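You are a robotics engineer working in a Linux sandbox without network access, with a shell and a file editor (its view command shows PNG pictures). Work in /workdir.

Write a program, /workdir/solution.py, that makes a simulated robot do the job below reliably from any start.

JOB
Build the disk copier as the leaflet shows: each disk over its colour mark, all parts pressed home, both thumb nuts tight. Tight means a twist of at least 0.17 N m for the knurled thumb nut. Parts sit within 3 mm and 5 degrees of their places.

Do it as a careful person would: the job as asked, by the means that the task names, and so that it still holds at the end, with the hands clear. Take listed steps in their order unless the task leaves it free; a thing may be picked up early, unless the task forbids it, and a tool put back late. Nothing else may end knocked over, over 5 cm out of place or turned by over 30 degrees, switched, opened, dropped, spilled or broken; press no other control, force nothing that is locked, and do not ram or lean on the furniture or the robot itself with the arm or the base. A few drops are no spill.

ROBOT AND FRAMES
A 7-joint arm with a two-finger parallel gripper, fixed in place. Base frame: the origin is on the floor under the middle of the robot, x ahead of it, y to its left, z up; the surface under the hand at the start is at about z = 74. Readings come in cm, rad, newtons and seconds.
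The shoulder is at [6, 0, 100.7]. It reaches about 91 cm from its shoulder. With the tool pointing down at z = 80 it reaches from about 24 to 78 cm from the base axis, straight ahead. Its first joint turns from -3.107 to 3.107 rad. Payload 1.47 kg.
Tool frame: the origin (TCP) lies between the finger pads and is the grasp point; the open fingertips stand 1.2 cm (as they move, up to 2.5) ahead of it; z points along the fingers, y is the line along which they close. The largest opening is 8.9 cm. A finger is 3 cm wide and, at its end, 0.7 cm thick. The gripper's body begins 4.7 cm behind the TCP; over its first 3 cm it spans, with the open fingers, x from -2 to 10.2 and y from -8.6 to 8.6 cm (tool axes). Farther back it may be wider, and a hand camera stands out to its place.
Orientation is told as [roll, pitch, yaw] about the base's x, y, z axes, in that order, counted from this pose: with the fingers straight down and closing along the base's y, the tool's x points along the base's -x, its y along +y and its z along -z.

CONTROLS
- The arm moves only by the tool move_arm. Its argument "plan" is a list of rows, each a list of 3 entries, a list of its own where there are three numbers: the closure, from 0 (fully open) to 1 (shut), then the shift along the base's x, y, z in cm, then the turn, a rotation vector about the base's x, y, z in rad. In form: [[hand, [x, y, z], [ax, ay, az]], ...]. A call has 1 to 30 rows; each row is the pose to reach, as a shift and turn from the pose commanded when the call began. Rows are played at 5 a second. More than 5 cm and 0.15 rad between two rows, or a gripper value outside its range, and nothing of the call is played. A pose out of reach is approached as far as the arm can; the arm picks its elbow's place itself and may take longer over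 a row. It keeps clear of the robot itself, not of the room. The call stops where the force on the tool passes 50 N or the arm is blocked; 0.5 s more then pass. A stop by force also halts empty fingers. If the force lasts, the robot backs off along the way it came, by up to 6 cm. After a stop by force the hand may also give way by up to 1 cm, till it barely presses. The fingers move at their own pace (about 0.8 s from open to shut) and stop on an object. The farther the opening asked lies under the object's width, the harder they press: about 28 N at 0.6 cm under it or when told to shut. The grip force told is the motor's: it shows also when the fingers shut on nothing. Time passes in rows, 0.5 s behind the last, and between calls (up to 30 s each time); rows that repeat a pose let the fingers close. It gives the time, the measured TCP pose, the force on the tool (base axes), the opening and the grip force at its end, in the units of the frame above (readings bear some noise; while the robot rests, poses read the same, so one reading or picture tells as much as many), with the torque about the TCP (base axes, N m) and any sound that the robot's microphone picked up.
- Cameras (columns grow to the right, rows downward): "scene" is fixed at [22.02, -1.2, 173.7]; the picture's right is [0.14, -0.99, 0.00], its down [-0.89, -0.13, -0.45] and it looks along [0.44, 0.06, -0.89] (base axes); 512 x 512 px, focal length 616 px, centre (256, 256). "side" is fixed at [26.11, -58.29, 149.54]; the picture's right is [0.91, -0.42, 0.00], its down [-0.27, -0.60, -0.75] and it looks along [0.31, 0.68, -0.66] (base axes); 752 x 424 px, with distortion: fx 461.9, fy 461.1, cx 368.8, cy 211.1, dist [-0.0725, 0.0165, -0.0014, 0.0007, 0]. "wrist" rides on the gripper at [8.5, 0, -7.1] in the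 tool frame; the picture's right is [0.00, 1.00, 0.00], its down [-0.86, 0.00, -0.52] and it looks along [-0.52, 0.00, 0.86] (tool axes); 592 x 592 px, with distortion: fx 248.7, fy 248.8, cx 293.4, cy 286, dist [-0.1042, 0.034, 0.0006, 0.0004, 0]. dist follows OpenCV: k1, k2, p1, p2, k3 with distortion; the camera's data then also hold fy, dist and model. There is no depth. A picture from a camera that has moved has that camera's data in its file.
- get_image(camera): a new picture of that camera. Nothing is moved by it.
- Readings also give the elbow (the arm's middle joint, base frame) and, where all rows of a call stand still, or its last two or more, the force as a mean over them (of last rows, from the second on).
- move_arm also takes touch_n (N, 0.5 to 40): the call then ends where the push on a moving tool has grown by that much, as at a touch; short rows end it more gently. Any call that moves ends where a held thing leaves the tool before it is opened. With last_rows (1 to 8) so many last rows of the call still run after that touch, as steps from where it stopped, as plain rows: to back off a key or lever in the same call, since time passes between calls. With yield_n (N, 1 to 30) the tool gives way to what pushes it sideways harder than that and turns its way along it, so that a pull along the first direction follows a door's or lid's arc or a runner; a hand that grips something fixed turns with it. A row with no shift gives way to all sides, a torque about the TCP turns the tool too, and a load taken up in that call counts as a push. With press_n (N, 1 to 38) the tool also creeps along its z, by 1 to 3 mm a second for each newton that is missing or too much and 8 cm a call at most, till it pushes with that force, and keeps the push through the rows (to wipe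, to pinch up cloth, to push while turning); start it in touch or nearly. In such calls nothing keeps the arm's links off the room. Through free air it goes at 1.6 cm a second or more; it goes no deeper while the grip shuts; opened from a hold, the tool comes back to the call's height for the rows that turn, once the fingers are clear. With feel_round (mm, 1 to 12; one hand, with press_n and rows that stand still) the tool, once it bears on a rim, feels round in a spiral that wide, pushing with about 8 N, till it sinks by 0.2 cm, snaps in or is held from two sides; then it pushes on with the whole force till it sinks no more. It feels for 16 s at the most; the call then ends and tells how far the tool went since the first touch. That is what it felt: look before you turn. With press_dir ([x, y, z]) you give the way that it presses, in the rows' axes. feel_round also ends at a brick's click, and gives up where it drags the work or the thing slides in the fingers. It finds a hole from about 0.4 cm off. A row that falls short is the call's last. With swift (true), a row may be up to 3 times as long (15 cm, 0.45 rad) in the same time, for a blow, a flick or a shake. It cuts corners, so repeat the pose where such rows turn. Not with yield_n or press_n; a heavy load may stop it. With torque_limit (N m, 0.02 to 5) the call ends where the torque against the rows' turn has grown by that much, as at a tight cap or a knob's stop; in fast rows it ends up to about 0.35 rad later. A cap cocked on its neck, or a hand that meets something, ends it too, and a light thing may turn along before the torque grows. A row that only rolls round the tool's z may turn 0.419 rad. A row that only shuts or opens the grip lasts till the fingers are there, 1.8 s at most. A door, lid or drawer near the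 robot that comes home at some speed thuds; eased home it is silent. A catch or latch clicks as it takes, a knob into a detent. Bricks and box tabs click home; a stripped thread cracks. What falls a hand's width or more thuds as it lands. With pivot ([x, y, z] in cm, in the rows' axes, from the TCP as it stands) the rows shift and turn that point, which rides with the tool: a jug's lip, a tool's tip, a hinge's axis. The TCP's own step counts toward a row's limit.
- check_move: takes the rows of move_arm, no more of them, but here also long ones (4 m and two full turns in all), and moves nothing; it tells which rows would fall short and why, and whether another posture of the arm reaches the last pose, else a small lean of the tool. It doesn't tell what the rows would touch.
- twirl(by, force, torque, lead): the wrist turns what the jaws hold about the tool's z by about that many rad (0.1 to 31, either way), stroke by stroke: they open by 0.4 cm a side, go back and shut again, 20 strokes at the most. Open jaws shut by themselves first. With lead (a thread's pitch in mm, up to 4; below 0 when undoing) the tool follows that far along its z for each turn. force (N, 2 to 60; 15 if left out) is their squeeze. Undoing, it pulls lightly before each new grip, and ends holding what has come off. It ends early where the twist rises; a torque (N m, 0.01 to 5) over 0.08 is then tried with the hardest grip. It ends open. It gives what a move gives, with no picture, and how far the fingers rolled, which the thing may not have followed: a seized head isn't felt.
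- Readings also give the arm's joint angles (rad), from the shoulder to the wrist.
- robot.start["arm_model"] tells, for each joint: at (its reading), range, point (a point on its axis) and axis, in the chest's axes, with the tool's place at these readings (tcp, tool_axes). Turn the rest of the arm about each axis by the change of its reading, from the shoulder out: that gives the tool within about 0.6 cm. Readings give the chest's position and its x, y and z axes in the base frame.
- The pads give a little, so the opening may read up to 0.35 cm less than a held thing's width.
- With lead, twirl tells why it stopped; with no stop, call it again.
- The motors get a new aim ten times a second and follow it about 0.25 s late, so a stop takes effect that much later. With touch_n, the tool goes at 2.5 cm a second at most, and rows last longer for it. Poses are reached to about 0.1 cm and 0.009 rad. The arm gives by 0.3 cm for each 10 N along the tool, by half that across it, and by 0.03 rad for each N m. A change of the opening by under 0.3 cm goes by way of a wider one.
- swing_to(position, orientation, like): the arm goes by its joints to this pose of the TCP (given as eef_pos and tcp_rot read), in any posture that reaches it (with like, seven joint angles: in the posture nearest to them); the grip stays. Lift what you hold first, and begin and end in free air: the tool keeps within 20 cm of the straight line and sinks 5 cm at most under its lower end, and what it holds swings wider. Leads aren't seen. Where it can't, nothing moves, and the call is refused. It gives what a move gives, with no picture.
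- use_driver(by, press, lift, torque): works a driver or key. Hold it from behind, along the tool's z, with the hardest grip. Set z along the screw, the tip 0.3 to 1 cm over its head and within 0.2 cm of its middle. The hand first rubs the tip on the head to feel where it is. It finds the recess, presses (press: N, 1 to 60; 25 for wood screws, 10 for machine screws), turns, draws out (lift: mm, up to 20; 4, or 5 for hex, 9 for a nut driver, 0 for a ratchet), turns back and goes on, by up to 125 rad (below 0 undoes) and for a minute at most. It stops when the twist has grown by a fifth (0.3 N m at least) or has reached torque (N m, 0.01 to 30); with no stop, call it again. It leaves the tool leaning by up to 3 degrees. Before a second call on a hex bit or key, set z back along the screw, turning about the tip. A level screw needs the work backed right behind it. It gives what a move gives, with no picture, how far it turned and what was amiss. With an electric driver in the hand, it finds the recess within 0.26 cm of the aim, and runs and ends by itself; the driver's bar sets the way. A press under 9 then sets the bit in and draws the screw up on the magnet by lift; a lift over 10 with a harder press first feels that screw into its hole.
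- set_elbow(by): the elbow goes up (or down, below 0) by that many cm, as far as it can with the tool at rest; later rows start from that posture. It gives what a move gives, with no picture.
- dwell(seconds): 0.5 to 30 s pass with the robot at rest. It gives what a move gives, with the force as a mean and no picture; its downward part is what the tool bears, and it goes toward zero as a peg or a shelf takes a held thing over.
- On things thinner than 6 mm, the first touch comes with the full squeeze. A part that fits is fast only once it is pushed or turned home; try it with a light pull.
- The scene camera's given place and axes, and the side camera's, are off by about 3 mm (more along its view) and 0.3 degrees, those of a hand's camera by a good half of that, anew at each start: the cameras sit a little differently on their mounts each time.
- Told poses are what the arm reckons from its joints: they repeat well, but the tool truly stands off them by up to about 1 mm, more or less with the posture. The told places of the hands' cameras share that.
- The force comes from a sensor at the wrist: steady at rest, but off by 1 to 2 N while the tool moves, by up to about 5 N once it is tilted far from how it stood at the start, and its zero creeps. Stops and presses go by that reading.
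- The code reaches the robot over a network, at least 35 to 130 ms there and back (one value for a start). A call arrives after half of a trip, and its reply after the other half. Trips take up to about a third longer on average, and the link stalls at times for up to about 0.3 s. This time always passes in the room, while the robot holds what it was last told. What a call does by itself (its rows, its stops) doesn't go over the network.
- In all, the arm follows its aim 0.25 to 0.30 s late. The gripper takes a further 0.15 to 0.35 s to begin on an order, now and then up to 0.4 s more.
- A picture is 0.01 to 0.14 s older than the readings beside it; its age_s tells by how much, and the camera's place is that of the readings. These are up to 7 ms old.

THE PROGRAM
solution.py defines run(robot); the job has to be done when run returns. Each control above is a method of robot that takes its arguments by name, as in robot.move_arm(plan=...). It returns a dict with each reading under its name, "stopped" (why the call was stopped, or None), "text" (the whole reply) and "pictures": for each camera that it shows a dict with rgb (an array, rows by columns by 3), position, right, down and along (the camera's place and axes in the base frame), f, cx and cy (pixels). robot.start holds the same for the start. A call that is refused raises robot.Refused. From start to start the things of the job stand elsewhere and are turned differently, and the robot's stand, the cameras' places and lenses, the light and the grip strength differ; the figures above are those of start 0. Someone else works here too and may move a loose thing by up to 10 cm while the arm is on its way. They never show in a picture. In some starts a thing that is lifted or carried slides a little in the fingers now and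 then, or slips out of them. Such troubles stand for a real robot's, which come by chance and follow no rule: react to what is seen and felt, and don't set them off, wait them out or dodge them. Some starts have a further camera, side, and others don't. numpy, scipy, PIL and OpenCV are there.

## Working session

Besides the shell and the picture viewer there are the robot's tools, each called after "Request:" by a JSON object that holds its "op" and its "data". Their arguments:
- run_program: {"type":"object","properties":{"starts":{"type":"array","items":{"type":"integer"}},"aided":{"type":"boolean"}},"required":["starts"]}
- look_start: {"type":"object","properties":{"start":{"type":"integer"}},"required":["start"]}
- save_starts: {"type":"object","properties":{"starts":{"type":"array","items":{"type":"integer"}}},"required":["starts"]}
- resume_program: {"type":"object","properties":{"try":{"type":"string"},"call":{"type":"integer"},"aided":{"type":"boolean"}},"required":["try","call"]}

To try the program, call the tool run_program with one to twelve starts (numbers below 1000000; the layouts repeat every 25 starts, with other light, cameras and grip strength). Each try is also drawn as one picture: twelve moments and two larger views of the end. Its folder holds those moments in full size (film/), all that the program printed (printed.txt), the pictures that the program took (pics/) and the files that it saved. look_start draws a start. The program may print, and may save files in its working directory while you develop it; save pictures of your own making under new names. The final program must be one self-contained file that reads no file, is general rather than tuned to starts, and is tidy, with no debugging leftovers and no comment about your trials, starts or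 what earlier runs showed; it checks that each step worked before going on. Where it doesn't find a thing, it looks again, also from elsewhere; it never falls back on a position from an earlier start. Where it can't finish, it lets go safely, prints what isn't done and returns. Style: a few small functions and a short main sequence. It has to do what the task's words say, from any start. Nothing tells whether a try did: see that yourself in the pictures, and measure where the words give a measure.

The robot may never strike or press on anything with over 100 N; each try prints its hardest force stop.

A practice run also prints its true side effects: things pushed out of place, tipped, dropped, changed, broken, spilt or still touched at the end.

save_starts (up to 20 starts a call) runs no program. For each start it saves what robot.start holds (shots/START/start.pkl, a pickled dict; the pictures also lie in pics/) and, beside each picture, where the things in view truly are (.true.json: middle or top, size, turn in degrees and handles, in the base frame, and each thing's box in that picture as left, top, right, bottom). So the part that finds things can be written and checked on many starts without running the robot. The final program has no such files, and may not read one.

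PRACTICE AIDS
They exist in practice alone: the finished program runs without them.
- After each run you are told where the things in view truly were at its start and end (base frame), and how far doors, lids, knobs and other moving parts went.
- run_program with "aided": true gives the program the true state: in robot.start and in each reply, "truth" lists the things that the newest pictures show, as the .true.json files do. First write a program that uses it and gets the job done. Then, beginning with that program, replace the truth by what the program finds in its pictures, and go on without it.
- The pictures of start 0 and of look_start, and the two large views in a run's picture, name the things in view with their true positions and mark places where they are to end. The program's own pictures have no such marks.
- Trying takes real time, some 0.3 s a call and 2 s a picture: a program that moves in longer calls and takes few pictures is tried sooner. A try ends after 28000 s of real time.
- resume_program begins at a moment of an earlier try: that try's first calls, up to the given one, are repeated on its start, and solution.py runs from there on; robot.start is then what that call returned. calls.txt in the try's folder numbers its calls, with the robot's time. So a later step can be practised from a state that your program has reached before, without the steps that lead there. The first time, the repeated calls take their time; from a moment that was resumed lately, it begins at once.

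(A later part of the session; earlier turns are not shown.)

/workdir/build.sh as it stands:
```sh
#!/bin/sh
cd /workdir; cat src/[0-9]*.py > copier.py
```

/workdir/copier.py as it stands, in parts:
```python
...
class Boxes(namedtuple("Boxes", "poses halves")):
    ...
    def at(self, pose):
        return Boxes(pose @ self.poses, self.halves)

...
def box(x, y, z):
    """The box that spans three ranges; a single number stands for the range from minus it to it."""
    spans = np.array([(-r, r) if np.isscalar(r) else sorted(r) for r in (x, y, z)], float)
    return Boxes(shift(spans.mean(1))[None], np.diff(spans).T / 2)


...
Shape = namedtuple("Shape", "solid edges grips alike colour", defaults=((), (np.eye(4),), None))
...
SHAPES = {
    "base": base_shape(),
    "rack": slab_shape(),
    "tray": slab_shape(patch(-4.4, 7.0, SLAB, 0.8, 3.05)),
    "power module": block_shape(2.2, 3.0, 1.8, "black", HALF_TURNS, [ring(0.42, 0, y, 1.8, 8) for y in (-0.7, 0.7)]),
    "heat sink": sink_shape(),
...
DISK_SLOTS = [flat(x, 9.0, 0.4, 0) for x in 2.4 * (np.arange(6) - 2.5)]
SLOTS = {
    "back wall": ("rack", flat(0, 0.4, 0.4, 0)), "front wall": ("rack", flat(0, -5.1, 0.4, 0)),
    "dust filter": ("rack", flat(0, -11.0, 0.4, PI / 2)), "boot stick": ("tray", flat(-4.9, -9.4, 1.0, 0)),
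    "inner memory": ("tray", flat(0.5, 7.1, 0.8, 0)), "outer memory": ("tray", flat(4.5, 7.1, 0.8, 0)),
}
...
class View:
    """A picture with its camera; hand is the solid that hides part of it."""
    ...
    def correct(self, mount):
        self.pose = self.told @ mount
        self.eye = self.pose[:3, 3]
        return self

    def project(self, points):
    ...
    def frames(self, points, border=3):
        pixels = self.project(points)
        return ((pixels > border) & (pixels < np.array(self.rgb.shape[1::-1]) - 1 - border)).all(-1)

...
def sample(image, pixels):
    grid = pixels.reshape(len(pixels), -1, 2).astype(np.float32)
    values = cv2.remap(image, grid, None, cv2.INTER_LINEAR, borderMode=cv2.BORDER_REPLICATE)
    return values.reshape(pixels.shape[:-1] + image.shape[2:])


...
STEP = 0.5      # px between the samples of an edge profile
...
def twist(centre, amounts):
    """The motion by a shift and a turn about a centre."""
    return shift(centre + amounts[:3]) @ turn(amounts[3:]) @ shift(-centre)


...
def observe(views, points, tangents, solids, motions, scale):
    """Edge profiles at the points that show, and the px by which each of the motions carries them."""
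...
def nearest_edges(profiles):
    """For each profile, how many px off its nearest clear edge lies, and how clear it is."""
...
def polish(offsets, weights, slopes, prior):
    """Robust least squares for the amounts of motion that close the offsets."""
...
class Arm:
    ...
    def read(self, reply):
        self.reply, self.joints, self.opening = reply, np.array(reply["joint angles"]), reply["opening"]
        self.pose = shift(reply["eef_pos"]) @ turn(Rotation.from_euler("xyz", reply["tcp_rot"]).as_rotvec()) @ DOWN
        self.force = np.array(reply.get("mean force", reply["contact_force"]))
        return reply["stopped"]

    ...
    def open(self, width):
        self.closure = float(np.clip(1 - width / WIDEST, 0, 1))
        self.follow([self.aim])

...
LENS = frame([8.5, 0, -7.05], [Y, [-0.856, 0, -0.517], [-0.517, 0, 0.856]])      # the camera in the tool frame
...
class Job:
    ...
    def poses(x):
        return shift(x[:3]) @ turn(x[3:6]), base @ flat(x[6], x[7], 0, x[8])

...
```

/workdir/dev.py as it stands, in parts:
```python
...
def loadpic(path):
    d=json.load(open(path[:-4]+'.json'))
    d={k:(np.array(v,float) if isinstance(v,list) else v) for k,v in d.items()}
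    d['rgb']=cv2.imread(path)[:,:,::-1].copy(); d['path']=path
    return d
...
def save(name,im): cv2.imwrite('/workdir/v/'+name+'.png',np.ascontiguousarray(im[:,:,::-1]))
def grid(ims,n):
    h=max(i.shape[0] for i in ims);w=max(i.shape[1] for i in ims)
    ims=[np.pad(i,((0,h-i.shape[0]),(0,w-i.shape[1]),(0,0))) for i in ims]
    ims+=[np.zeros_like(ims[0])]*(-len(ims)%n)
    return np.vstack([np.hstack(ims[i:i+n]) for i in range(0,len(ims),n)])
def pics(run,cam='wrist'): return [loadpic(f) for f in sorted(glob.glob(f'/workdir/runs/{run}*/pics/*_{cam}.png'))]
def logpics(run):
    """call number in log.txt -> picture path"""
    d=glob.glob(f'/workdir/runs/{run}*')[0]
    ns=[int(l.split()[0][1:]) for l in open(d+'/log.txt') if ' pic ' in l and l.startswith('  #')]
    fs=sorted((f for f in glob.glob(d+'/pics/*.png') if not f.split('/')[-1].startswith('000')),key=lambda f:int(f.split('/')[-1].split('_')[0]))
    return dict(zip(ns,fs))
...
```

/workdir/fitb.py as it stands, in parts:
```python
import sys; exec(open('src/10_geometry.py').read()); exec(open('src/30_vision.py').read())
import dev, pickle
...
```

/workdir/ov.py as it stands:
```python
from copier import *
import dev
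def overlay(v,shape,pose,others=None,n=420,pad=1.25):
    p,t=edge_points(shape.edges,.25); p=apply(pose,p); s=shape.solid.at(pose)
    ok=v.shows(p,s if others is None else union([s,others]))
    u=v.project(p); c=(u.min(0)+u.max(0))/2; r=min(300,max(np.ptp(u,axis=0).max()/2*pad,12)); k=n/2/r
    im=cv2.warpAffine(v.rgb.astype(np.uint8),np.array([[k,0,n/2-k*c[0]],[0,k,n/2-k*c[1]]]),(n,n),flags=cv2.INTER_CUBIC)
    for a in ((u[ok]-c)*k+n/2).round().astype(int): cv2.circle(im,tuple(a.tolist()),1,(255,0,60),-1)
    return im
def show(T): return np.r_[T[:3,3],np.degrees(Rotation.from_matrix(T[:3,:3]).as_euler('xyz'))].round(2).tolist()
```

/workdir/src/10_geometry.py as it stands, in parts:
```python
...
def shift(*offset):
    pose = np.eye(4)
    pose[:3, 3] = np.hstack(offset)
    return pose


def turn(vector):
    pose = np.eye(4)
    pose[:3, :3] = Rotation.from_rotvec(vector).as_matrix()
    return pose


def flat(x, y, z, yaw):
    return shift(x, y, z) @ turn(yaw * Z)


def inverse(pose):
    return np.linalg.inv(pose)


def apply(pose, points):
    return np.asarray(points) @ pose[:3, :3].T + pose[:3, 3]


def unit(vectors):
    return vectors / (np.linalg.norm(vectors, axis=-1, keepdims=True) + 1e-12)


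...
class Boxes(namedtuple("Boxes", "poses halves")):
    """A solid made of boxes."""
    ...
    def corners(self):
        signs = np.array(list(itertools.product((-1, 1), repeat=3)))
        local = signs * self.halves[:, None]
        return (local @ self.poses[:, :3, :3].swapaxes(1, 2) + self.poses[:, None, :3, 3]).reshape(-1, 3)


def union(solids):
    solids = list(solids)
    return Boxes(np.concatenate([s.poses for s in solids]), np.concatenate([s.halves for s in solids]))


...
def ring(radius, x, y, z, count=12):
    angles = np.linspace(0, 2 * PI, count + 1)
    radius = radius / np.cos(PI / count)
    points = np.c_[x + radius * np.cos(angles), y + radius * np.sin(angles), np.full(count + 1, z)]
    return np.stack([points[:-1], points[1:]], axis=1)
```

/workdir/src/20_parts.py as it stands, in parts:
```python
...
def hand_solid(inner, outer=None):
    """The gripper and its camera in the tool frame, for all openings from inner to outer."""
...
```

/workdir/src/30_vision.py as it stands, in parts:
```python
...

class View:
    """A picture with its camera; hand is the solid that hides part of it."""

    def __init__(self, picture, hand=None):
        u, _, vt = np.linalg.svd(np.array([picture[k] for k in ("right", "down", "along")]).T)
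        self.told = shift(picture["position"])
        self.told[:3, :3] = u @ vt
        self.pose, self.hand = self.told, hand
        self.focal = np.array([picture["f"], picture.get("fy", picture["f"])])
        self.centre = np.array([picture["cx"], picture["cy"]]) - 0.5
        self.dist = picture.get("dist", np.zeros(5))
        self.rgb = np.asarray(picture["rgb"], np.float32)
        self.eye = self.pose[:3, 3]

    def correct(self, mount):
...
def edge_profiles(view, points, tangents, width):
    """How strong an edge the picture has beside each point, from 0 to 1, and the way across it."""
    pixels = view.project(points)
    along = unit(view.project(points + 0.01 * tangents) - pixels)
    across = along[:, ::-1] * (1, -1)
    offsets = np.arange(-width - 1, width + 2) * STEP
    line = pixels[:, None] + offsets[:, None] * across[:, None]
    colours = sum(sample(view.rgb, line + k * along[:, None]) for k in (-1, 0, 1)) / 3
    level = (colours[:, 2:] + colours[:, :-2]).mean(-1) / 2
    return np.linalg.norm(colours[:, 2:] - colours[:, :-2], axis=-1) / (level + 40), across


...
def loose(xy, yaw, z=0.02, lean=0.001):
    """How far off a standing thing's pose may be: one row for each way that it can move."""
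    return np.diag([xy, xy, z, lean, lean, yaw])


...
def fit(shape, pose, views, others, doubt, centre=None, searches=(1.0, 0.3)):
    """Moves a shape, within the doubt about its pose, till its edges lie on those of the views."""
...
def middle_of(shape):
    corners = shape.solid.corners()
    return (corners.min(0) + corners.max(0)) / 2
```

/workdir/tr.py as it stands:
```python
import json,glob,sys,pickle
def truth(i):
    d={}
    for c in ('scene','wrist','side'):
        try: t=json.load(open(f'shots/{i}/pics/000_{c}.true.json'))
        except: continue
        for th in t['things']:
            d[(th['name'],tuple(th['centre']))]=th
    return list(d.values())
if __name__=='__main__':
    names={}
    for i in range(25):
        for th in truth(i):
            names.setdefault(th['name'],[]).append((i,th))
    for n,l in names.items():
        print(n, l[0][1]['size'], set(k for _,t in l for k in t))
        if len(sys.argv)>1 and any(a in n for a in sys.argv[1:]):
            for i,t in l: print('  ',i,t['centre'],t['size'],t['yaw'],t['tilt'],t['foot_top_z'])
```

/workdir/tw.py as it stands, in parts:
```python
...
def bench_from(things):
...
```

View /workdir/v/a.png

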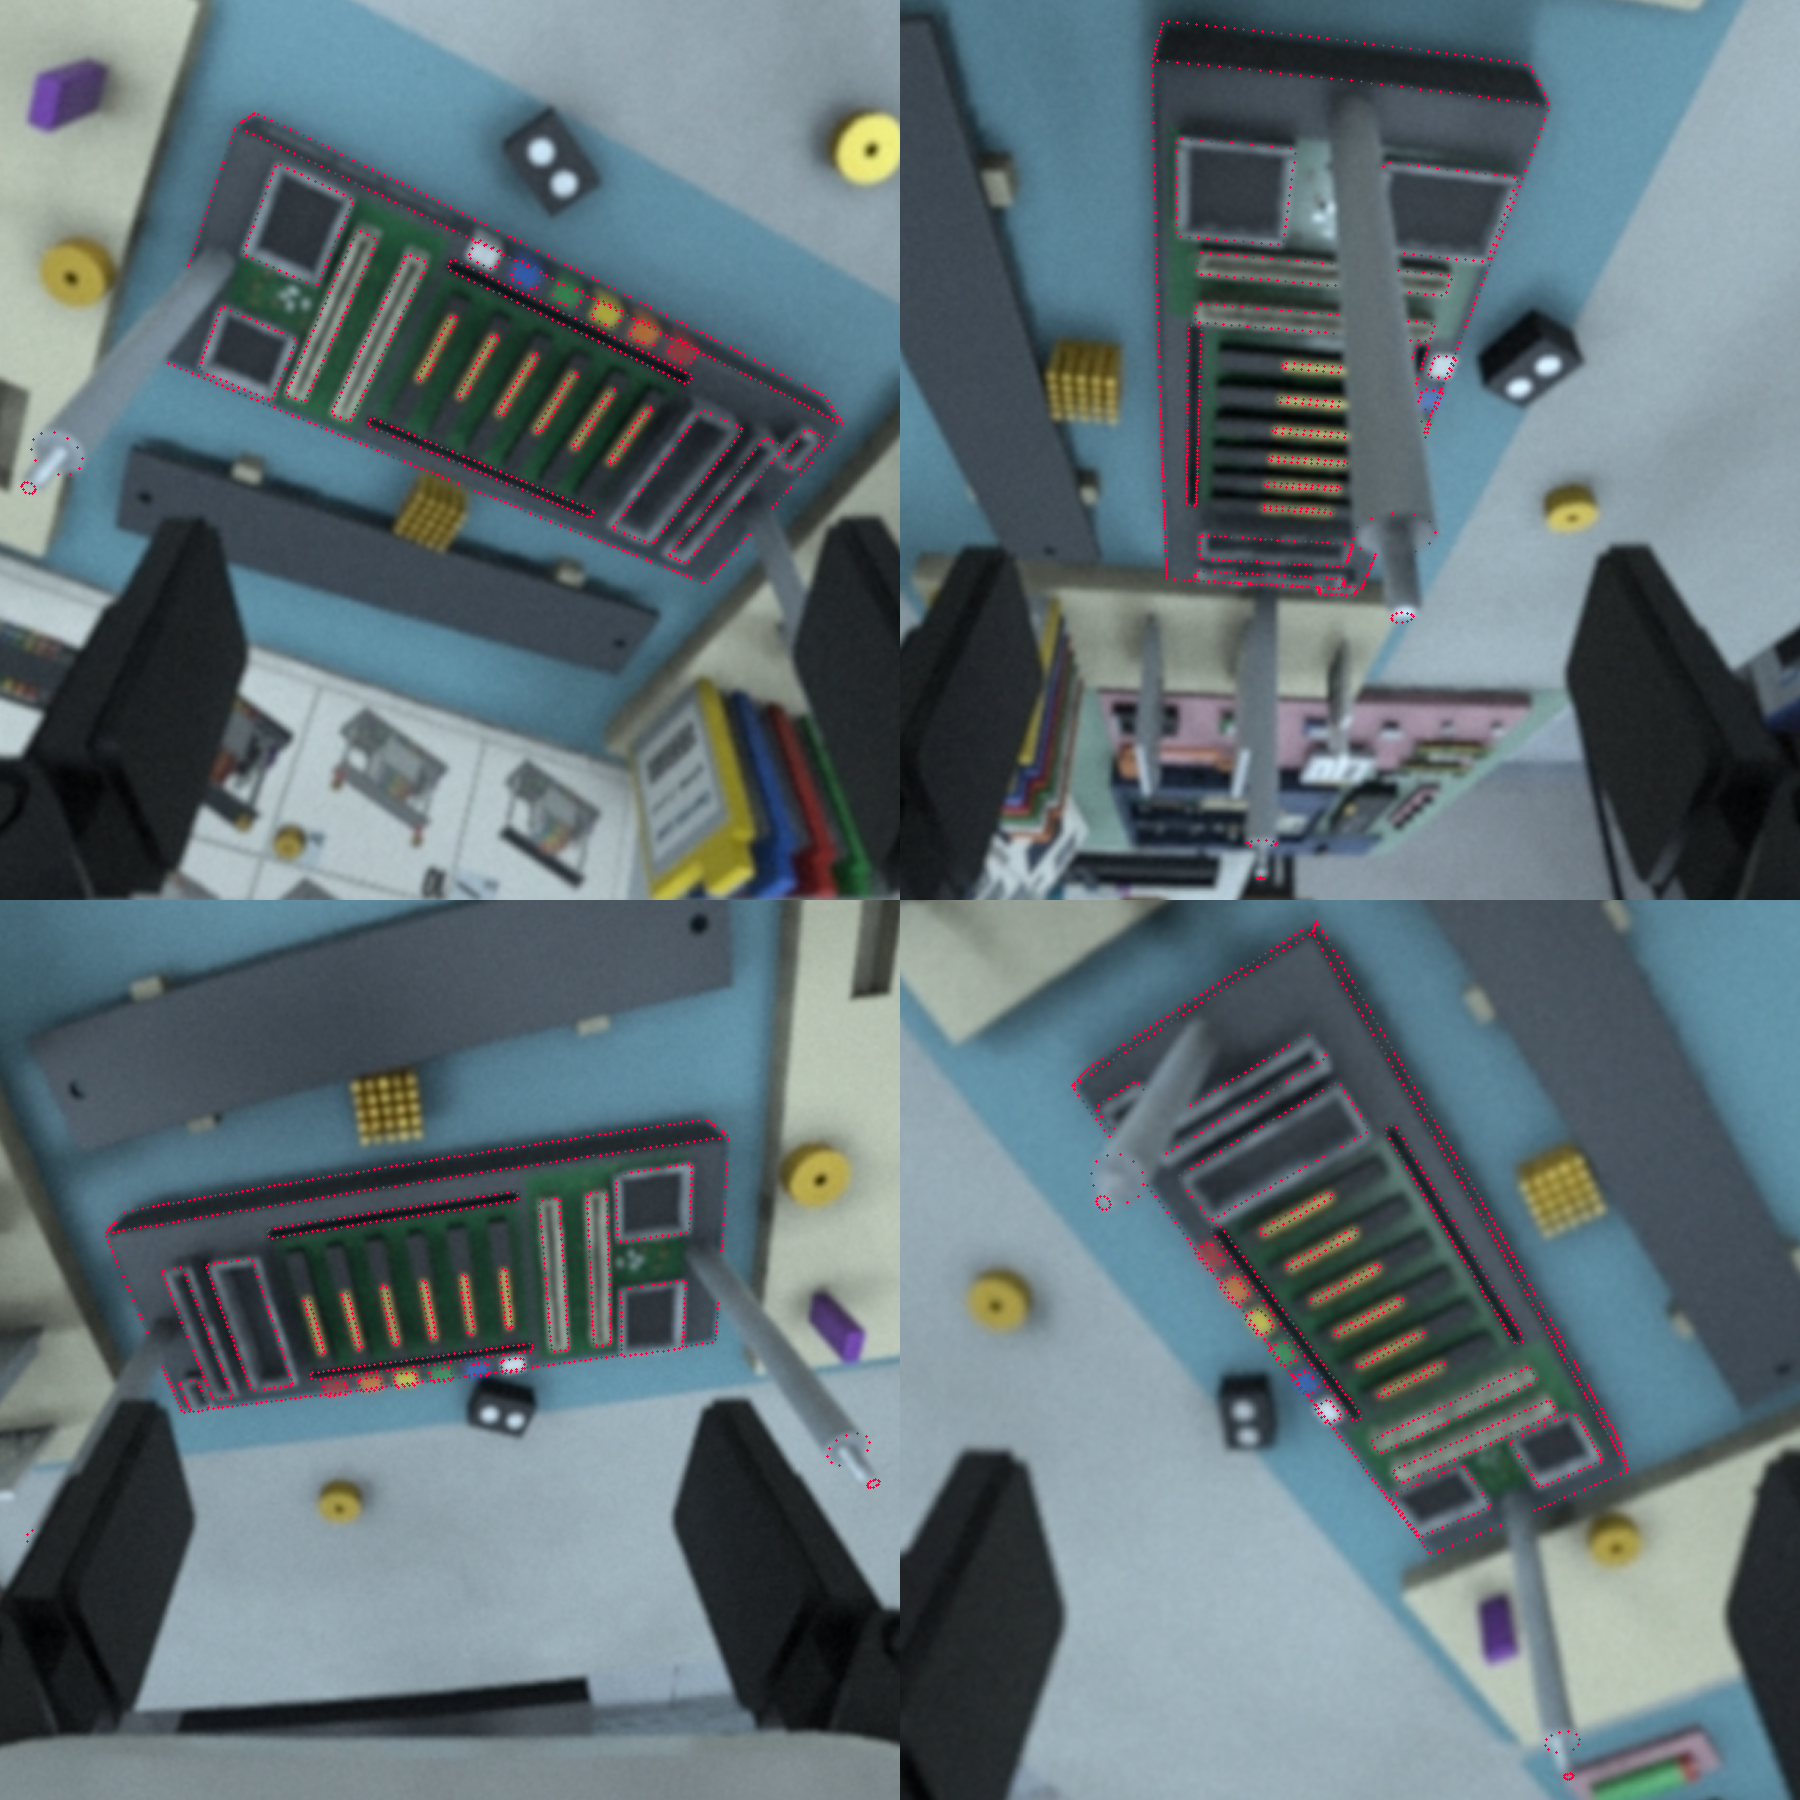

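```bash
cd /workdir; cat > t5.py <<'EOF'
from ov import *
from tw import *
from tr import truth
L=dev.logpics('008'); b=bench_from(truth(7))
M=shift(-.25,.15,-.43)@turn(np.radians([.06,-.03,.01]))
def view(n,o=8.9):
    v=View(dev.loadpic(L[n])); h=hand_solid(o); v.tool=v.told@inverse(LENS); v.hand=Boxes(h.poses[:-2],h.halves[:-2]).at(v.tool); return v.correct(M)
def pose(*a): return shift(a[:3])@turn(Rotation.from_euler('xyz',a[3:],degrees=True).as_rotvec())
if __name__=='__main__':
    F=pose(65.22,-41.92,73.98,0.09,-0.16,-4.8); S=SHAPES['fan']; g=inverse(pose(0,0,4.53,180,7.5,180))
    out=[overlay(view(n,7),S,F,n=600) for n in (119,121)]+[overlay(view(n,6),S,view(n).tool@g,n=600) for n in (126,131,137)]
    out.append(overlay(view(131,6),SHAPES['base'],pose(56.73,-6.15,73.94,0,0,-89.9),n=600,pad=.5))
    dev.save('a',dev.grid(out,3))
EOF
python t5.py; grep -E "#1(1[5-9]|2[0-9]) " runs/008_start7/log.txt | cut -c1-200
```

```text
  #115 move_arm {'n': 1, 'd': [0.0, 0.0, 0.0]} t 168.4 [56.92, -11.03, 85.37] F [0.1, 7.5, 1.8] o 6.91 0.0
  #116 move_arm {'n': 20, 'd': [7.71, -20.55, 13.05]} t 173.1 [64.6, -32.13, 98.29] F [-0.3, 0.0, -0.2] o 7.01 0.1
  #117 move_arm {'n': 10, 'd': [0.82, -9.97, -12.72]} t 176.5 [65.29, -42.09, 85.64] F [-0.1, 0.1, -0.4] o 7.01 0.1
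  #118 swing_to {} t 178.5 [65.27, -42.11, 85.63] F [-0.2, 0.2, -0.3] o 7.01 0.2
  #119 pic wrist
  #120 move_arm {'n': 1, 'd': [-0.09, 0.16, -2.61]} t 179.6 [65.18, -41.89, 82.92] F [-0.1, 0.2, -0.8] o 7.01 0.0
  #121 pic wrist
  #122 move_arm {'touch_n': 6, 'n': 5, 'd': [0.0, 0.01, -4.48]} t 182.2 [65.26, -41.93, 78.54] F [-0.1, 0.0, -0.1] o 7.01 0.2
  #123 move_arm {'n': 1, 'd': [0.0, 0.0, 0.0]} t 183.9 [65.24, -41.92, 78.49] F [-0.1, 0.3, 0.0] o 6.02 27.6
  #124 move_arm {'n': 3, 'd': [0.0, 0.0, 2.0]} t 185.2 [65.16, -41.86, 80.46] F [-0.2, 0.5, -1.0] o 6.02 27.7
  #125 move_arm {'n': 1, 'd': [0.0, 0.0, 2.0]} t 186.1 [65.25, -41.84, 82.49] F [0.0, 0.1, -0.7] o 6.02 27.4
  #126 pic wrist
  #127 move_arm {'n': 18, 'd': [-8.48, 43.58, 2.5]} t 190.5 [56.76, 1.63, 85.07] F [-0.2, 0.1, -0.6] o 6.02 27.3
  #128 swing_to {} t 191.8 [56.76, 1.67, 85.0] F [-0.5, 0.7, -0.4] o 6.02 27.5
  #129 pic wrist
```

View /workdir/v/a.png

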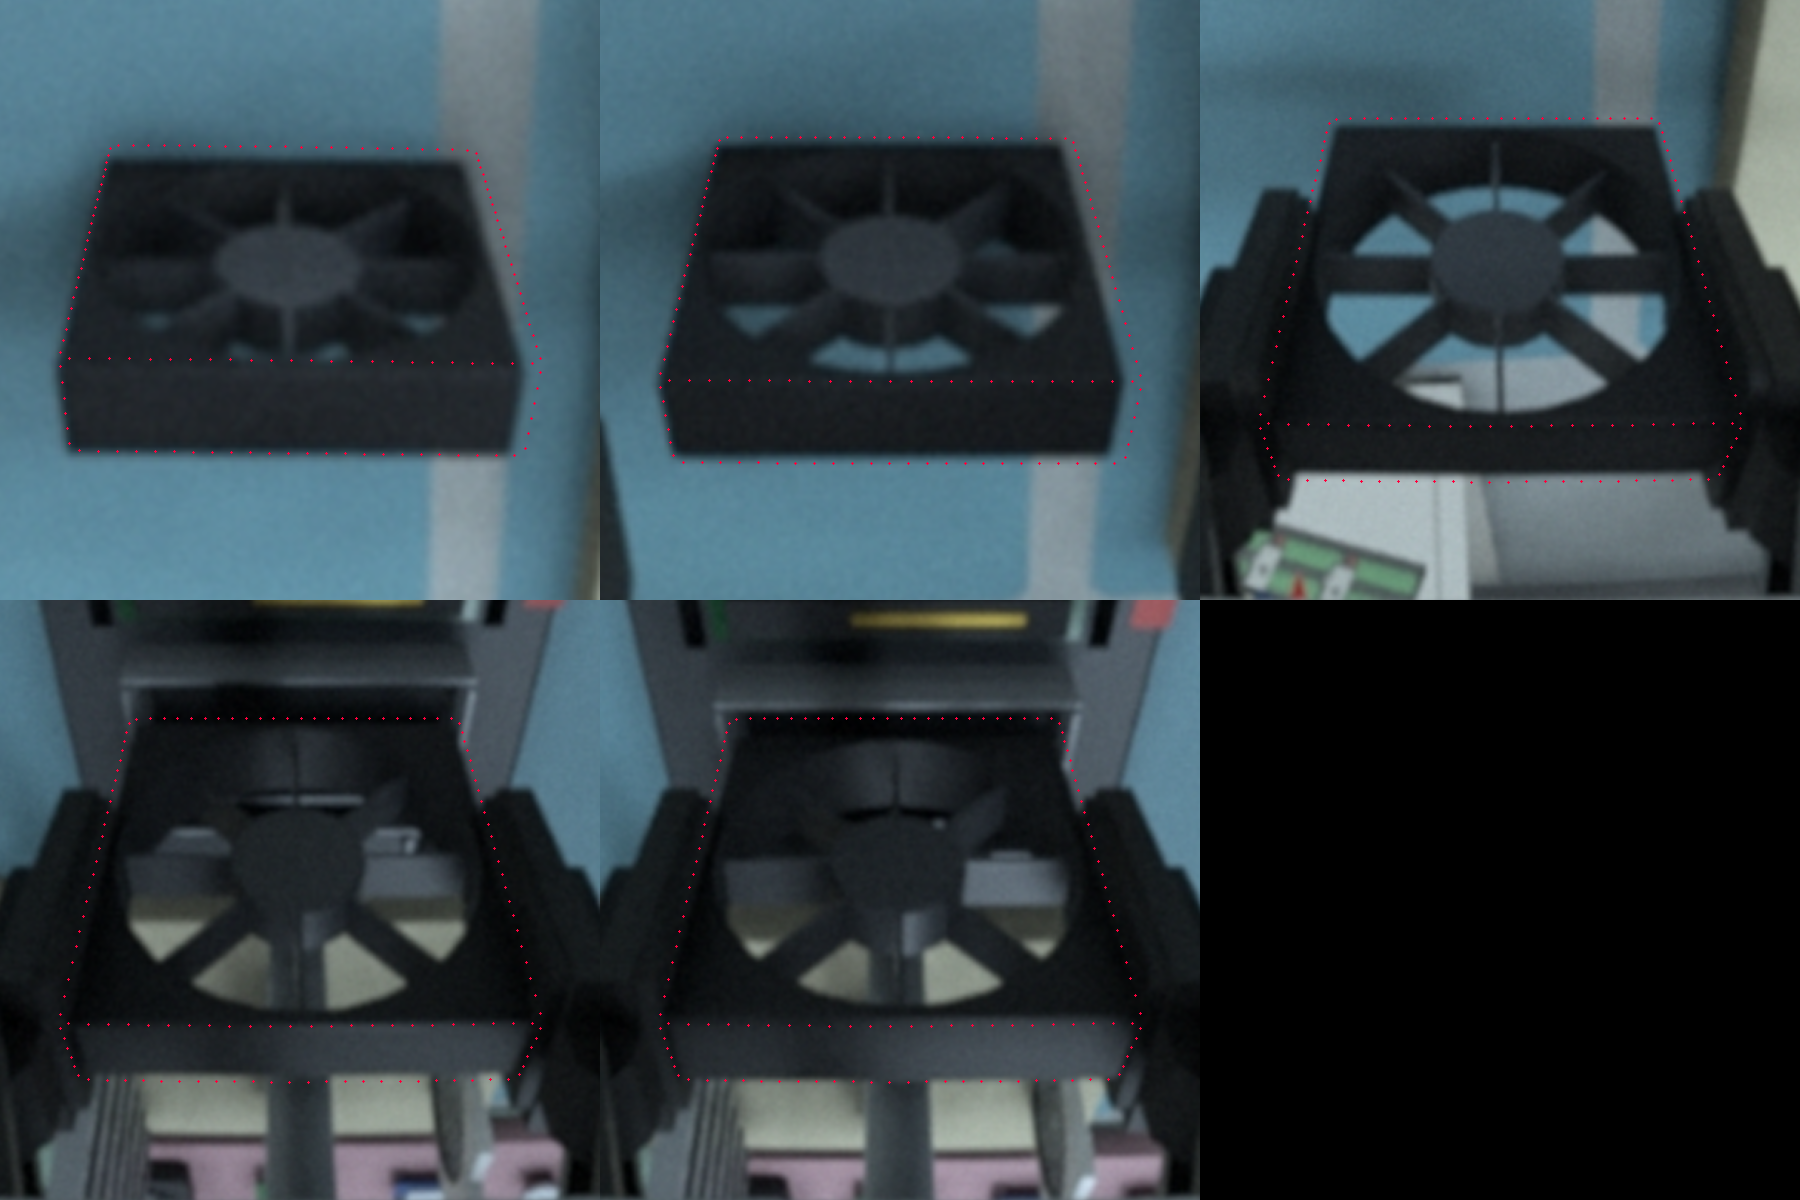

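```bash
cd /workdir; cat > dm.py <<'EOF'
"""fit dimensions: make(params)->Shape ; groups=[(pose,views,others)] each with own pose"""
from ov import *
def dims(make,x0,groups,sig=.3,it=6,free=(.3,.3,.001,.0001,.0001,.05),near=4.5):
    x=np.array(x0,float); poses=[g[0] for g in groups]; n=len(x); sig=np.broadcast_to(sig,n)
    for _ in range(it):
        S=make(x); e=S.edges; cnt=np.maximum(1,np.round(np.linalg.norm(e[:,1]-e[:,0],axis=1)/.2)).astype(int)
        wh=np.repeat(np.arange(len(e)),cnt); sh=np.concatenate([(np.arange(c)+.5)/c for c in cnt])[:,None]
        pts=lambda e:e[wh,0]*(1-sh)+e[wh,1]*sh
        P=pts(e); Tn=unit(e[wh,1]-e[wh,0]); dP=[(pts(make(x+1e-3*np.eye(n)[k]).edges)-P)*1e3*sig[k] for k in range(n)]
        rows=[];off=[];W=[]
        for gi,(T,(_,vs,o)) in enumerate(zip(poses,groups)):
            w=apply(T,P); c=T[:3,3]; D=np.diag(free)
            mo=[d@T[:3,:3].T for d in dP]+[k[:3]+np.cross(k[3:],w-c) for k in D]
            pr,sl=observe(vs,w,Tn@T[:3,:3].T,union([o,S.solid.at(T)]),mo,0); a,b=nearest_edges(pr)
            r=np.zeros((len(a),n+6*len(groups))); r[:,:n]=sl[:,:n]; r[:,n+6*gi:n+6*gi+6]=sl[:,n:]; rows.append(r);off.append(a);W.append(b)
        rows=np.concatenate(rows);off=np.concatenate(off);W=np.concatenate(W)
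        d=polish(off,W,rows,np.zeros(rows.shape[1])); x+=d[:n]*sig
        poses=[twist(T[:3,3],d[n+6*i:n+6*i+6]*free)@T for i,T in enumerate(poses)]
    return x,poses,float((W*np.exp(-(off-rows@d)**2)).mean())
def rawedges(solid):
    pairs=[(i,i|bit) for i in range(8) for bit in (1,2,4) if not i&bit]
    return solid.corners().reshape(-1,8,3)[:,pairs].reshape(-1,2,3)
def rect(x,y,z,a,b):
    p=np.array([(x-a,y-b,z),(x+a,y-b,z),(x+a,y+b,z),(x-a,y+b,z)]); return np.stack([p,np.roll(p,1,0)],1)
def V0():
    V=[]
    for p in dev.pics('005'):
        v=View(p); h=hand_solid(8.88); v.hand=Boxes(h.poses[:-2],h.halves[:-2]).at(v.told@inverse(LENS)); V.append(v.correct(shift(.034,-.05,-.22)@turn([.003,.001,.002])))
    return V
def near(V,c,k=8): return sorted([v for v in V if v.frames(c) and v.project(c)[1]<400],key=lambda v:np.linalg.norm(v.eye-c))[:k]
NONE=box(1,1,(0,1))
EOF
cat > t6.py <<'EOF'
from dm import *
from t5 import view,pose
V=V0()
def fan(x):
    b=box(x[0]/2,x[1]/2,(x[3],x[2])); rs=[ring(r,0,0,s*d,16)[...,[2,0,1]]+(0,0,3) for r,d in ((x[4],x[0]/2),(x[5],x[6])) for s in(-1,1)]
    return Shape(box(x[6]-.01,x[1]/2,(x[3],x[2])),np.concatenate([rawedges(b)]+rs))
F0=flat(51.7,6.5,74,np.radians(169)); F7=pose(65.3,-42.05,74,0,0,-4)
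g0=(F0,near(V,F0[:3,3]),NONE); g7=(F7,[view(119,7),view(121,7)],NONE)
out=[]
for g in (g0,g7):
    x,P,s=dims(fan,[1.45,5.8,5.9,0.05,2.65,1,.65],[g]); print(x,show(P[0]),s)
    out+=[overlay(v,fan(x),P[0],n=500) for v in g[1][:4]]
dev.save('a',dev.grid(out,3))
EOF
python t6.py
```

```text
[1.489 5.891 5.875 0.037 2.783 1.048 0.53 ] [51.71, 6.58, 74.0, -0.0, 0.0, 168.63] 0.7278455233828529
[1.448 5.795 5.907 0.175 2.746 1.07  0.469] [65.25, -42.05, 74.0, -0.0, 0.0, -4.83] 0.5968417140477247
```

View /workdir/v/a.png

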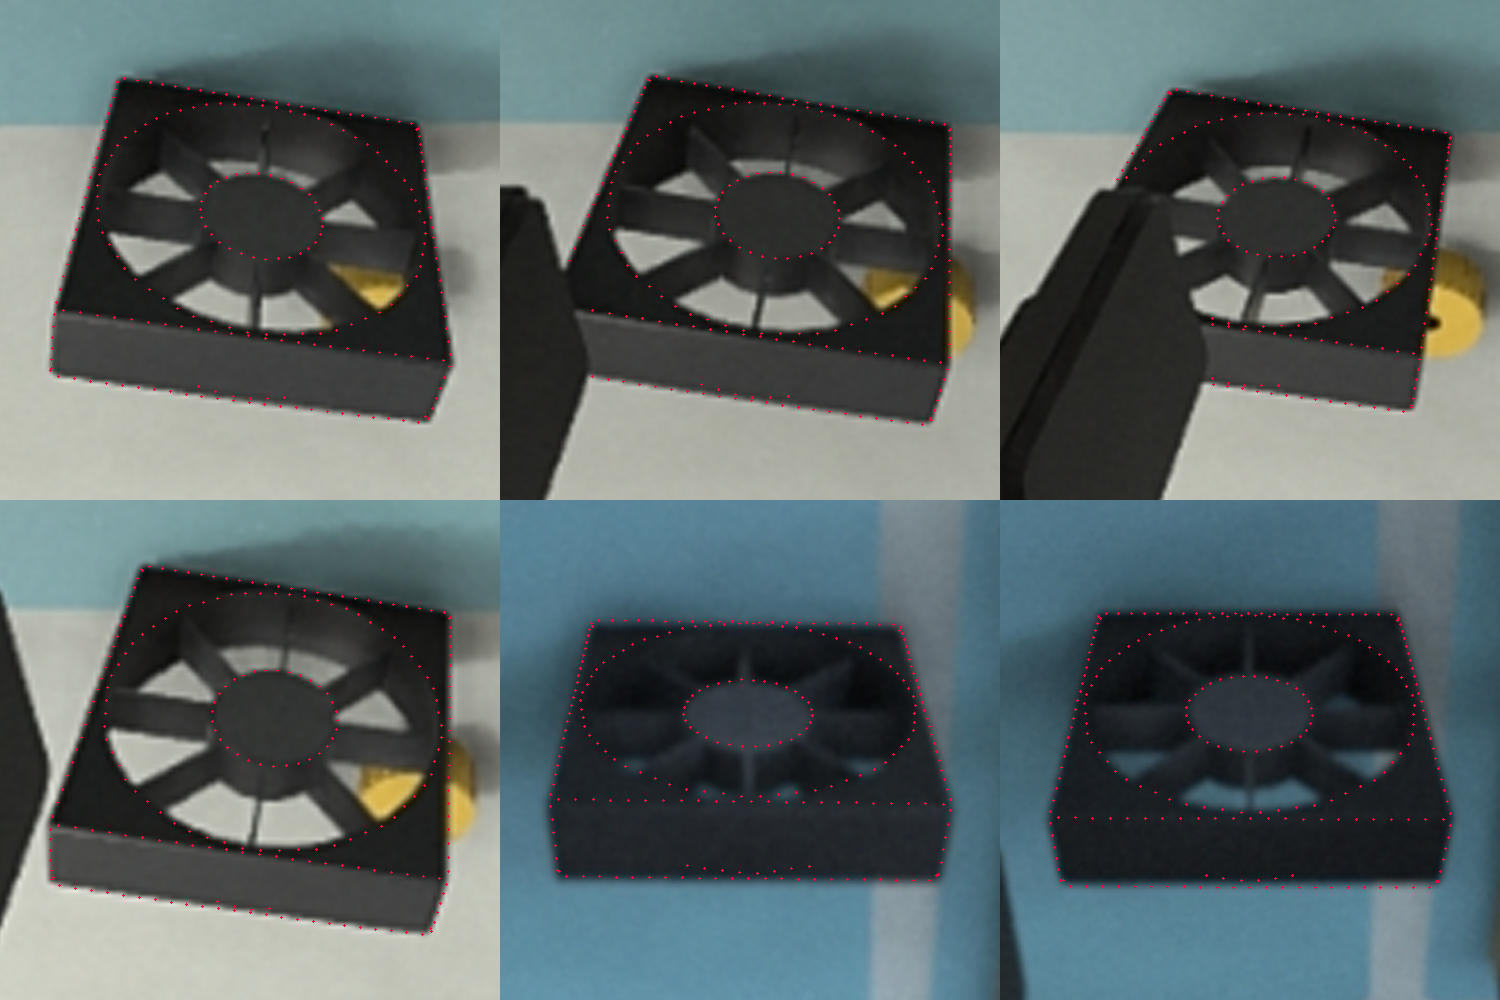

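```bash
cd /workdir; cat > t7.py <<'EOF'
import copier, dm
from dm import *
from t5 import view,pose
V=V0()
def mk(gamma):
    def edge_profiles(view, points, tangents, width):
        pixels = view.project(points)
        along = unit(view.project(points + 0.01 * tangents) - pixels)
        across = along[:, ::-1] * (1, -1)
        offsets = np.arange(-width - 1, width + 2) * STEP
        line = pixels[:, None] + offsets[:, None] * across[:, None]
        img=(view.rgb/255)**gamma
        colours = sum(sample(img, line + k * along[:, None]) for k in (-1, 0, 1)) / 3
        level = ndimage.maximum_filter1d(colours.mean(-1),13,axis=1)[:,1:-1]
        slope = 255*level**(1/gamma-1)/gamma
        return np.linalg.norm(colours[:, 2:] - colours[:, :-2], axis=-1)*slope / (255*level**(1/gamma)*.7 + 40), across
    return edge_profiles
def fan(x):
    b=box(x[0]/2,x[1]/2,(x[3],x[2])); return Shape(b,rawedges(b))
F0=flat(51.7,6.5,74,np.radians(169)); F7=pose(65.3,-42.05,74,0,0,-4.5)
P0=flat(74,-28.9,74,np.radians(73)); P7=pose(48.41,-8.7,74,0,0,-26)
for gamma in (1,1.6,2.2):
    copier.edge_profiles=mk(gamma)
    for g,x0 in (((F0,near(V,F0[:3,3]),NONE),[1.5,5.9,5.9,0]),((F7,[view(119,7),view(121,7)],NONE),[1.5,5.9,5.9,0]),((P0,near(V,P0[:3,3]),NONE),[2.2,3,1.8,0]),((P7,[view(n) for n in (5,8,11,14)]+[view(19,3.2),view(21,3.2)],NONE),[2.2,3,1.8,0])):
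        x,P,s=dims(fan,x0,[g],sig=[.3,.3,.3,.001]); print(gamma,x,show(P[0]),round(s,2))
EOF
python t7.py
```

```text
1 [ 1.441  5.938  5.881 -0.   ] [51.7, 6.58, 74.0, -0.0, 0.0, 168.52] 0.9
1 [ 1.421  5.896  5.799 -0.   ] [65.35, -42.06, 74.0, 0.0, 0.0, -4.56] 0.75
1 [2.191 3.    1.707 0.   ] [73.99, -28.84, 74.0, 0.0, 0.0, 72.67] 0.87
1 [2.173 2.971 1.619 0.   ] [48.44, -8.61, 74.0, 0.0, 0.0, -26.38] 0.83
1.6 [ 1.448  5.953  5.89  -0.   ] [51.7, 6.58, 74.0, -0.0, 0.0, 168.52] 0.89
1.6 [ 1.452  5.914  5.826 -0.   ] [65.35, -42.06, 74.0, 0.0, 0.0, -4.36] 0.73
1.6 [2.199 3.007 1.716 0.   ] [73.99, -28.84, 74.0, 0.0, 0.0, 72.71] 0.86
1.6 [ 2.194  2.989  1.637 -0.   ] [48.44, -8.62, 74.0, -0.0, 0.0, -26.52] 0.83
2.2 [ 1.454  5.964  5.897 -0.   ] [51.7, 6.58, 74.0, -0.0, 0.0, 168.51] 0.88
2.2 [ 1.464  5.934  5.833 -0.   ] [65.35, -42.06, 74.0, 0.0, 0.0, -4.34] 0.73
2.2 [2.205 3.013 1.725 0.   ] [73.99, -28.84, 74.0, 0.0, 0.0, 72.74] 0.83
2.2 [ 2.212  3.017  1.654 -0.   ] [48.43, -8.62, 74.0, -0.0, -0.0, -26.56] 0.81
```

```bash
cd /workdir; python - <<'EOF'
s=open('src/30_vision.py').read()
s=s.replace('''        self.rgb = np.asarray(picture["rgb"], np.float32)
''','''        self.rgb = np.asarray(picture["rgb"], np.float32)
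        self.light = (self.rgb / 255) ** GAMMA
''')
s=s.replace('''class View:''','''GAMMA = 2.2


class View:''')
s=s.replace('''    colours = sum(sample(view.rgb, line + k * along[:, None]) for k in (-1, 0, 1)) / 3
    level = (colours[:, 2:] + colours[:, :-2]).mean(-1) / 2
    return np.linalg.norm(colours[:, 2:] - colours[:, :-2], axis=-1) / (level + 40), across
''','''    light = sum(sample(view.light, line + k * along[:, None]) for k in (-1, 0, 1)) / 3
    level = ndimage.maximum_filter1d(light.mean(-1), 13, axis=1)[:, 1:-1] + 1e-4
    steps = np.linalg.norm(light[:, 2:] - light[:, :-2], axis=-1)
    return steps / (1.1 * level + 0.35 * level ** (1 - 1 / GAMMA)), across
''')
open('src/30_vision.py','w').write(s)
EOF
./build.sh
cat > jf.py <<'EOF'
"""joint fit: mounts per session, poses per (session,thing), shared params"""
from dm import *
class P(dict):
    __getattr__=dict.__getitem__
def joint(par,sig,sessions,makers,it=5,mfree=1.):
    """sessions: list of dict(mount,things={name:[pose,free,views]},others=fn)"""
    keys=[k for k in par if sig.get(k,0)]; n=len(keys)
    slots=[(si,nm) for si,s in enumerate(sessions) for nm in s['things']]; N=n+6*len(sessions)+6*len(slots)
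    MS=np.array([.3,.3,.3,.01,.01,.01])*mfree
    for _ in range(it):
        rows=[];off=[];W=[];cache={}
        for gi,(si,nm) in enumerate(slots):
            s=sessions[si]; T,free,vs=s['things'][nm]; mk=makers[nm.split('#')[0]]
            if mk not in cache:
                S=mk(P(par)); e=S.edges; cnt=np.maximum(1,np.round(np.linalg.norm(e[:,1]-e[:,0],axis=1)/.25)).astype(int)
                wh=np.repeat(np.arange(len(e)),cnt); sh=np.concatenate([(np.arange(c)+.5)/c for c in cnt])[:,None]
                pts=lambda e:e[wh,0]*(1-sh)+e[wh,1]*sh
                p0=pts(e); dP={i:(pts(mk(P({**par,k:par[k]+1e-3})).edges)-p0)*1e3*sig[k] for i,k in enumerate(keys)}
                cache[mk]=S,p0,unit(e[wh,1]-e[wh,0]),{i:d for i,d in dP.items() if abs(d).max()>0}
            S,p0,Tn,dP=cache[mk]; w=apply(T,p0); c=T[:3,3]
            o=union([s['others'](nm),S.solid.at(T)])
            for v in vs:
                v.correct(s['mount']); R=v.pose[:3,:3]
                mo=[d@T[:3,:3].T for d in dP.values()]+[k[:3]+np.cross(k[3:],w-c) for k in np.diag(free)]+[-(R@k[:3]+np.cross(R@k[3:],w-v.eye)) for k in np.diag(MS)]
                pr,sl=observe([v],w,Tn@T[:3,:3].T,o,mo,0)
                if len(pr)<5: continue
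                a,b=nearest_edges(pr); r=np.zeros((len(a),N),np.float32); k=len(dP)
                r[:,list(dP)]=sl[:,:k]; j=n+6*len(sessions)+6*gi; r[:,j:j+6]=sl[:,k:k+6]; r[:,n+6*si:n+6*si+6]=sl[:,k+6:]
                rows.append(r);off.append(a);W.append(b)
        rows=np.concatenate(rows);off=np.concatenate(off);W=np.concatenate(W)
        d=polish(off,W,rows,np.zeros(N))
        for i,k in enumerate(keys): par[k]+=d[i]*sig[k]
        for si,s in enumerate(sessions):
            m=d[n+6*si:n+6*si+6]*MS; s['mount']=s['mount']@shift(m[:3])@turn(m[3:])
        for gi,(si,nm) in enumerate(slots):
            t=sessions[si]['things'][nm]; j=n+6*len(sessions)+6*gi; t[0]=twist(t[0][:3,3],d[j:j+6]*t[1])@t[0]
        print('share',round(float((W*np.exp(-(off-rows@d)**2)).mean()),3),len(W),[show(s['mount']) for s in sessions])
EOF
cat > t8.py <<'EOF'
from jf import *
from t5 import view,pose,b as b7
import pickle
D=np.radians
V=V0()
W={'base':flat(63.87,3.52,74,D(-90.6)),'rack':flat(60.9,26.7,74,D(-88)),'tray':flat(67.3,-18.6,74,D(-89)),'top bar':flat(74.8,4,75.2,D(-90)),'fan':flat(51.7,6.5,74,D(169)),'power module':flat(74,-28.9,74,D(73))}
for n,(h,s) in SLOTS.items(): W[n]=W[h]@s
for c,s in zip('orange white green red blue yellow'.split(),DISK_SLOTS): W[c+' disk']=W['rack']@s
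V7={n:view(n,o) for n,o in ((5,8.9),(8,8.9),(11,8.9),(14,8.9),(19,3.2),(44,3.4),(69,1.3),(94,1.3),(119,7),(144,1.8),(169,1.5),(194,1.8),(217,1.8),(242,8),(274,8))}
last={'power module':19,'heat sink':44,'outer memory':69,'inner memory':94,'fan':119,'boot stick':144,'dust filter':169,'back wall':194,'front wall':217,'red disk':242,'orange disk':274,'base':94}
S=[dict(mount=shift(.034,-.05,-.22)@turn([.003,.001,.002]),things={},W=W),dict(mount=shift(-.25,.15,-.43)@turn(D([.06,-.03,.01])),things={},W=b7.poses)]
for si,s in enumerate(S):
    Wd=s['W']; s['others']=lambda nm,Wd=Wd:union(SHAPES[k].solid.at(Wd[k]) for k in Wd if k!=nm)
    for n in Wd:
        c=apply(Wd[n],middle_of(SHAPES[n])); vs=near(V if si==0 else [v for k,v in V7.items() if k<=last.get(n,999)],c,14 if n=='base' else 6)
        if not vs: continue
        m=fit(SHAPES[n],Wd[n],vs,s['others'](n),loose(.3,.03,.001,.0001)); lean=.01 if any(k in n for k in('disk','wall','memory','filter','stick')) else 1e-5
        s['things'][n]=[m.pose,np.array([.3,.3,1e-4,lean,lean,.03]),vs]; Wd[n]=m.pose
if __name__=='__main__':
    known=('fan','power module','top bar','back wall','front wall','dust filter','inner memory','outer memory','yellow disk','orange disk','red disk','boot stick')
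    mk={n:(lambda p,n=n:SHAPES[n]) for n in SHAPES}
    S2=[{**s,'things':{k:v for k,v in s['things'].items() if k in known}} for s in S]
    joint({},{},S2,mk)
    for s in S2: print({k:show(v[0]) for k,v in s['things'].items()})
    for s in S: s['things']={'base':s['things']['base']}; s['things']['base'][1][2]=.3
    joint({},{},S,mk)
    for s in S: print({k:show(v[0]) for k,v in s['things'].items()})
EOF
time python t8.py
```

```text
share 0.692 22262 [[0.04, -0.08, -0.28, 0.02, 0.04, 0.14], [-0.25, 0.15, -0.56, -0.06, -0.0, -0.05]]
share 0.701 22304 [[0.04, -0.08, -0.29, -0.0, 0.04, 0.15], [-0.25, 0.16, -0.57, -0.07, -0.0, -0.04]]
share 0.701 22340 [[0.03, -0.08, -0.29, 0.01, 0.04, 0.16], [-0.25, 0.16, -0.57, -0.06, -0.01, -0.04]]
share 0.702 22337 [[0.03, -0.08, -0.29, 0.01, 0.04, 0.16], [-0.25, 0.16, -0.57, -0.06, -0.01, -0.04]]
share 0.702 22336 [[0.03, -0.08, -0.29, 0.01, 0.04, 0.16], [-0.25, 0.16, -0.57, -0.06, -0.01, -0.04]]
{'top bar': [74.78, 4.05, 75.2, -0.0, -0.0, -90.03], 'fan': [51.7, 6.58, 74.0, -0.0, -0.0, 168.28], 'power module': [74.0, -28.86, 74.0, 0.0, 0.0, 72.85], 'back wall': [61.4, 26.78, 74.4, 0.68, 0.13, -88.48], 'front wall': [55.91, 26.6, 74.4, 0.67, -0.03, -88.53], 'dust filter': [49.82, 26.41, 74.4, -0.37, 0.88, 1.6], 'boot stick': [57.79, -13.86, 75.0, -0.09, -0.62, -90.18], 'inner memory': [74.35, -19.02, 74.8, -0.28, 0.84, -89.09], 'outer memory': [74.43, -23.0, 74.8, -0.08, 1.18, -88.83], 'orange disk': [69.66, 32.82, 74.4, -0.51, -0.79, -88.61], 'red disk': [70.03, 25.8, 74.4, 0.38, 0.21, -88.75], 'yellow disk': [70.02, 20.95, 74.4, -0.15, -0.06, -88.61]}
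{'top bar': [68.61, -5.84, 75.2, 0.0, 0.0, -85.11], 'back wall': [62.81, 17.69, 74.4, 0.75, 0.1, -89.93], 'front wall': [57.32, 17.68, 74.4, 0.79, 0.1, -90.01], 'dust filter': [51.35, 17.61, 74.4, -0.43, -0.27, 0.45], 'boot stick': [52.83, -23.82, 75.0, 0.13, -0.0, -92.61], 'inner memory': [69.34, -29.32, 74.8, 0.01, 0.23, -90.24], 'outer memory': [69.32, -33.23, 74.8, -0.18, 0.63, -90.43], 'orange disk': [71.29, 23.65, 74.4, -0.01, -0.09, -90.36], 'red disk': [71.34, 16.42, 74.4, 0.22, -0.33, -90.17], 'yellow disk': [71.32, 11.65, 74.4, -0.02, -0.07, -89.91], 'fan': [65.33, -42.05, 74.0, -0.0, 0.0, -4.13], 'power module': [48.43, -8.64, 74.0, 0.0, 0.0, -26.43]}
share 0.769 19921 [[0.03, 0.05, -0.38, 0.2, 0.06, 0.16], [-0.23, 0.17, -0.59, 0.0, -0.06, 0.16]]
share 0.77 19920 [[0.03, 0.14, -0.52, 0.2, 0.06, 0.16], [-0.21, 0.2, -0.62, 0.02, -0.1, 0.22]]
share 0.771 19873 [[0.03, 0.21, -0.65, 0.2, 0.06, 0.16], [-0.2, 0.22, -0.64, 0.04, -0.12, 0.27]]
share 0.771 19871 [[0.03, 0.28, -0.76, 0.2, 0.06, 0.17], [-0.19, 0.22, -0.64, 0.04, -0.14, 0.31]]
share 0.772 19858 [[0.03, 0.34, -0.86, 0.2, 0.06, 0.17], [-0.19, 0.22, -0.65, 0.04, -0.14, 0.32]]
{'base': [63.87, 3.51, 74.74, 0.0, -0.0, -90.62]}
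{'base': [56.83, -5.95, 74.16, 0.0, -0.0, -90.27]}
real	0m34.538s
user	0m45.025s
sys	0m1.402s
```

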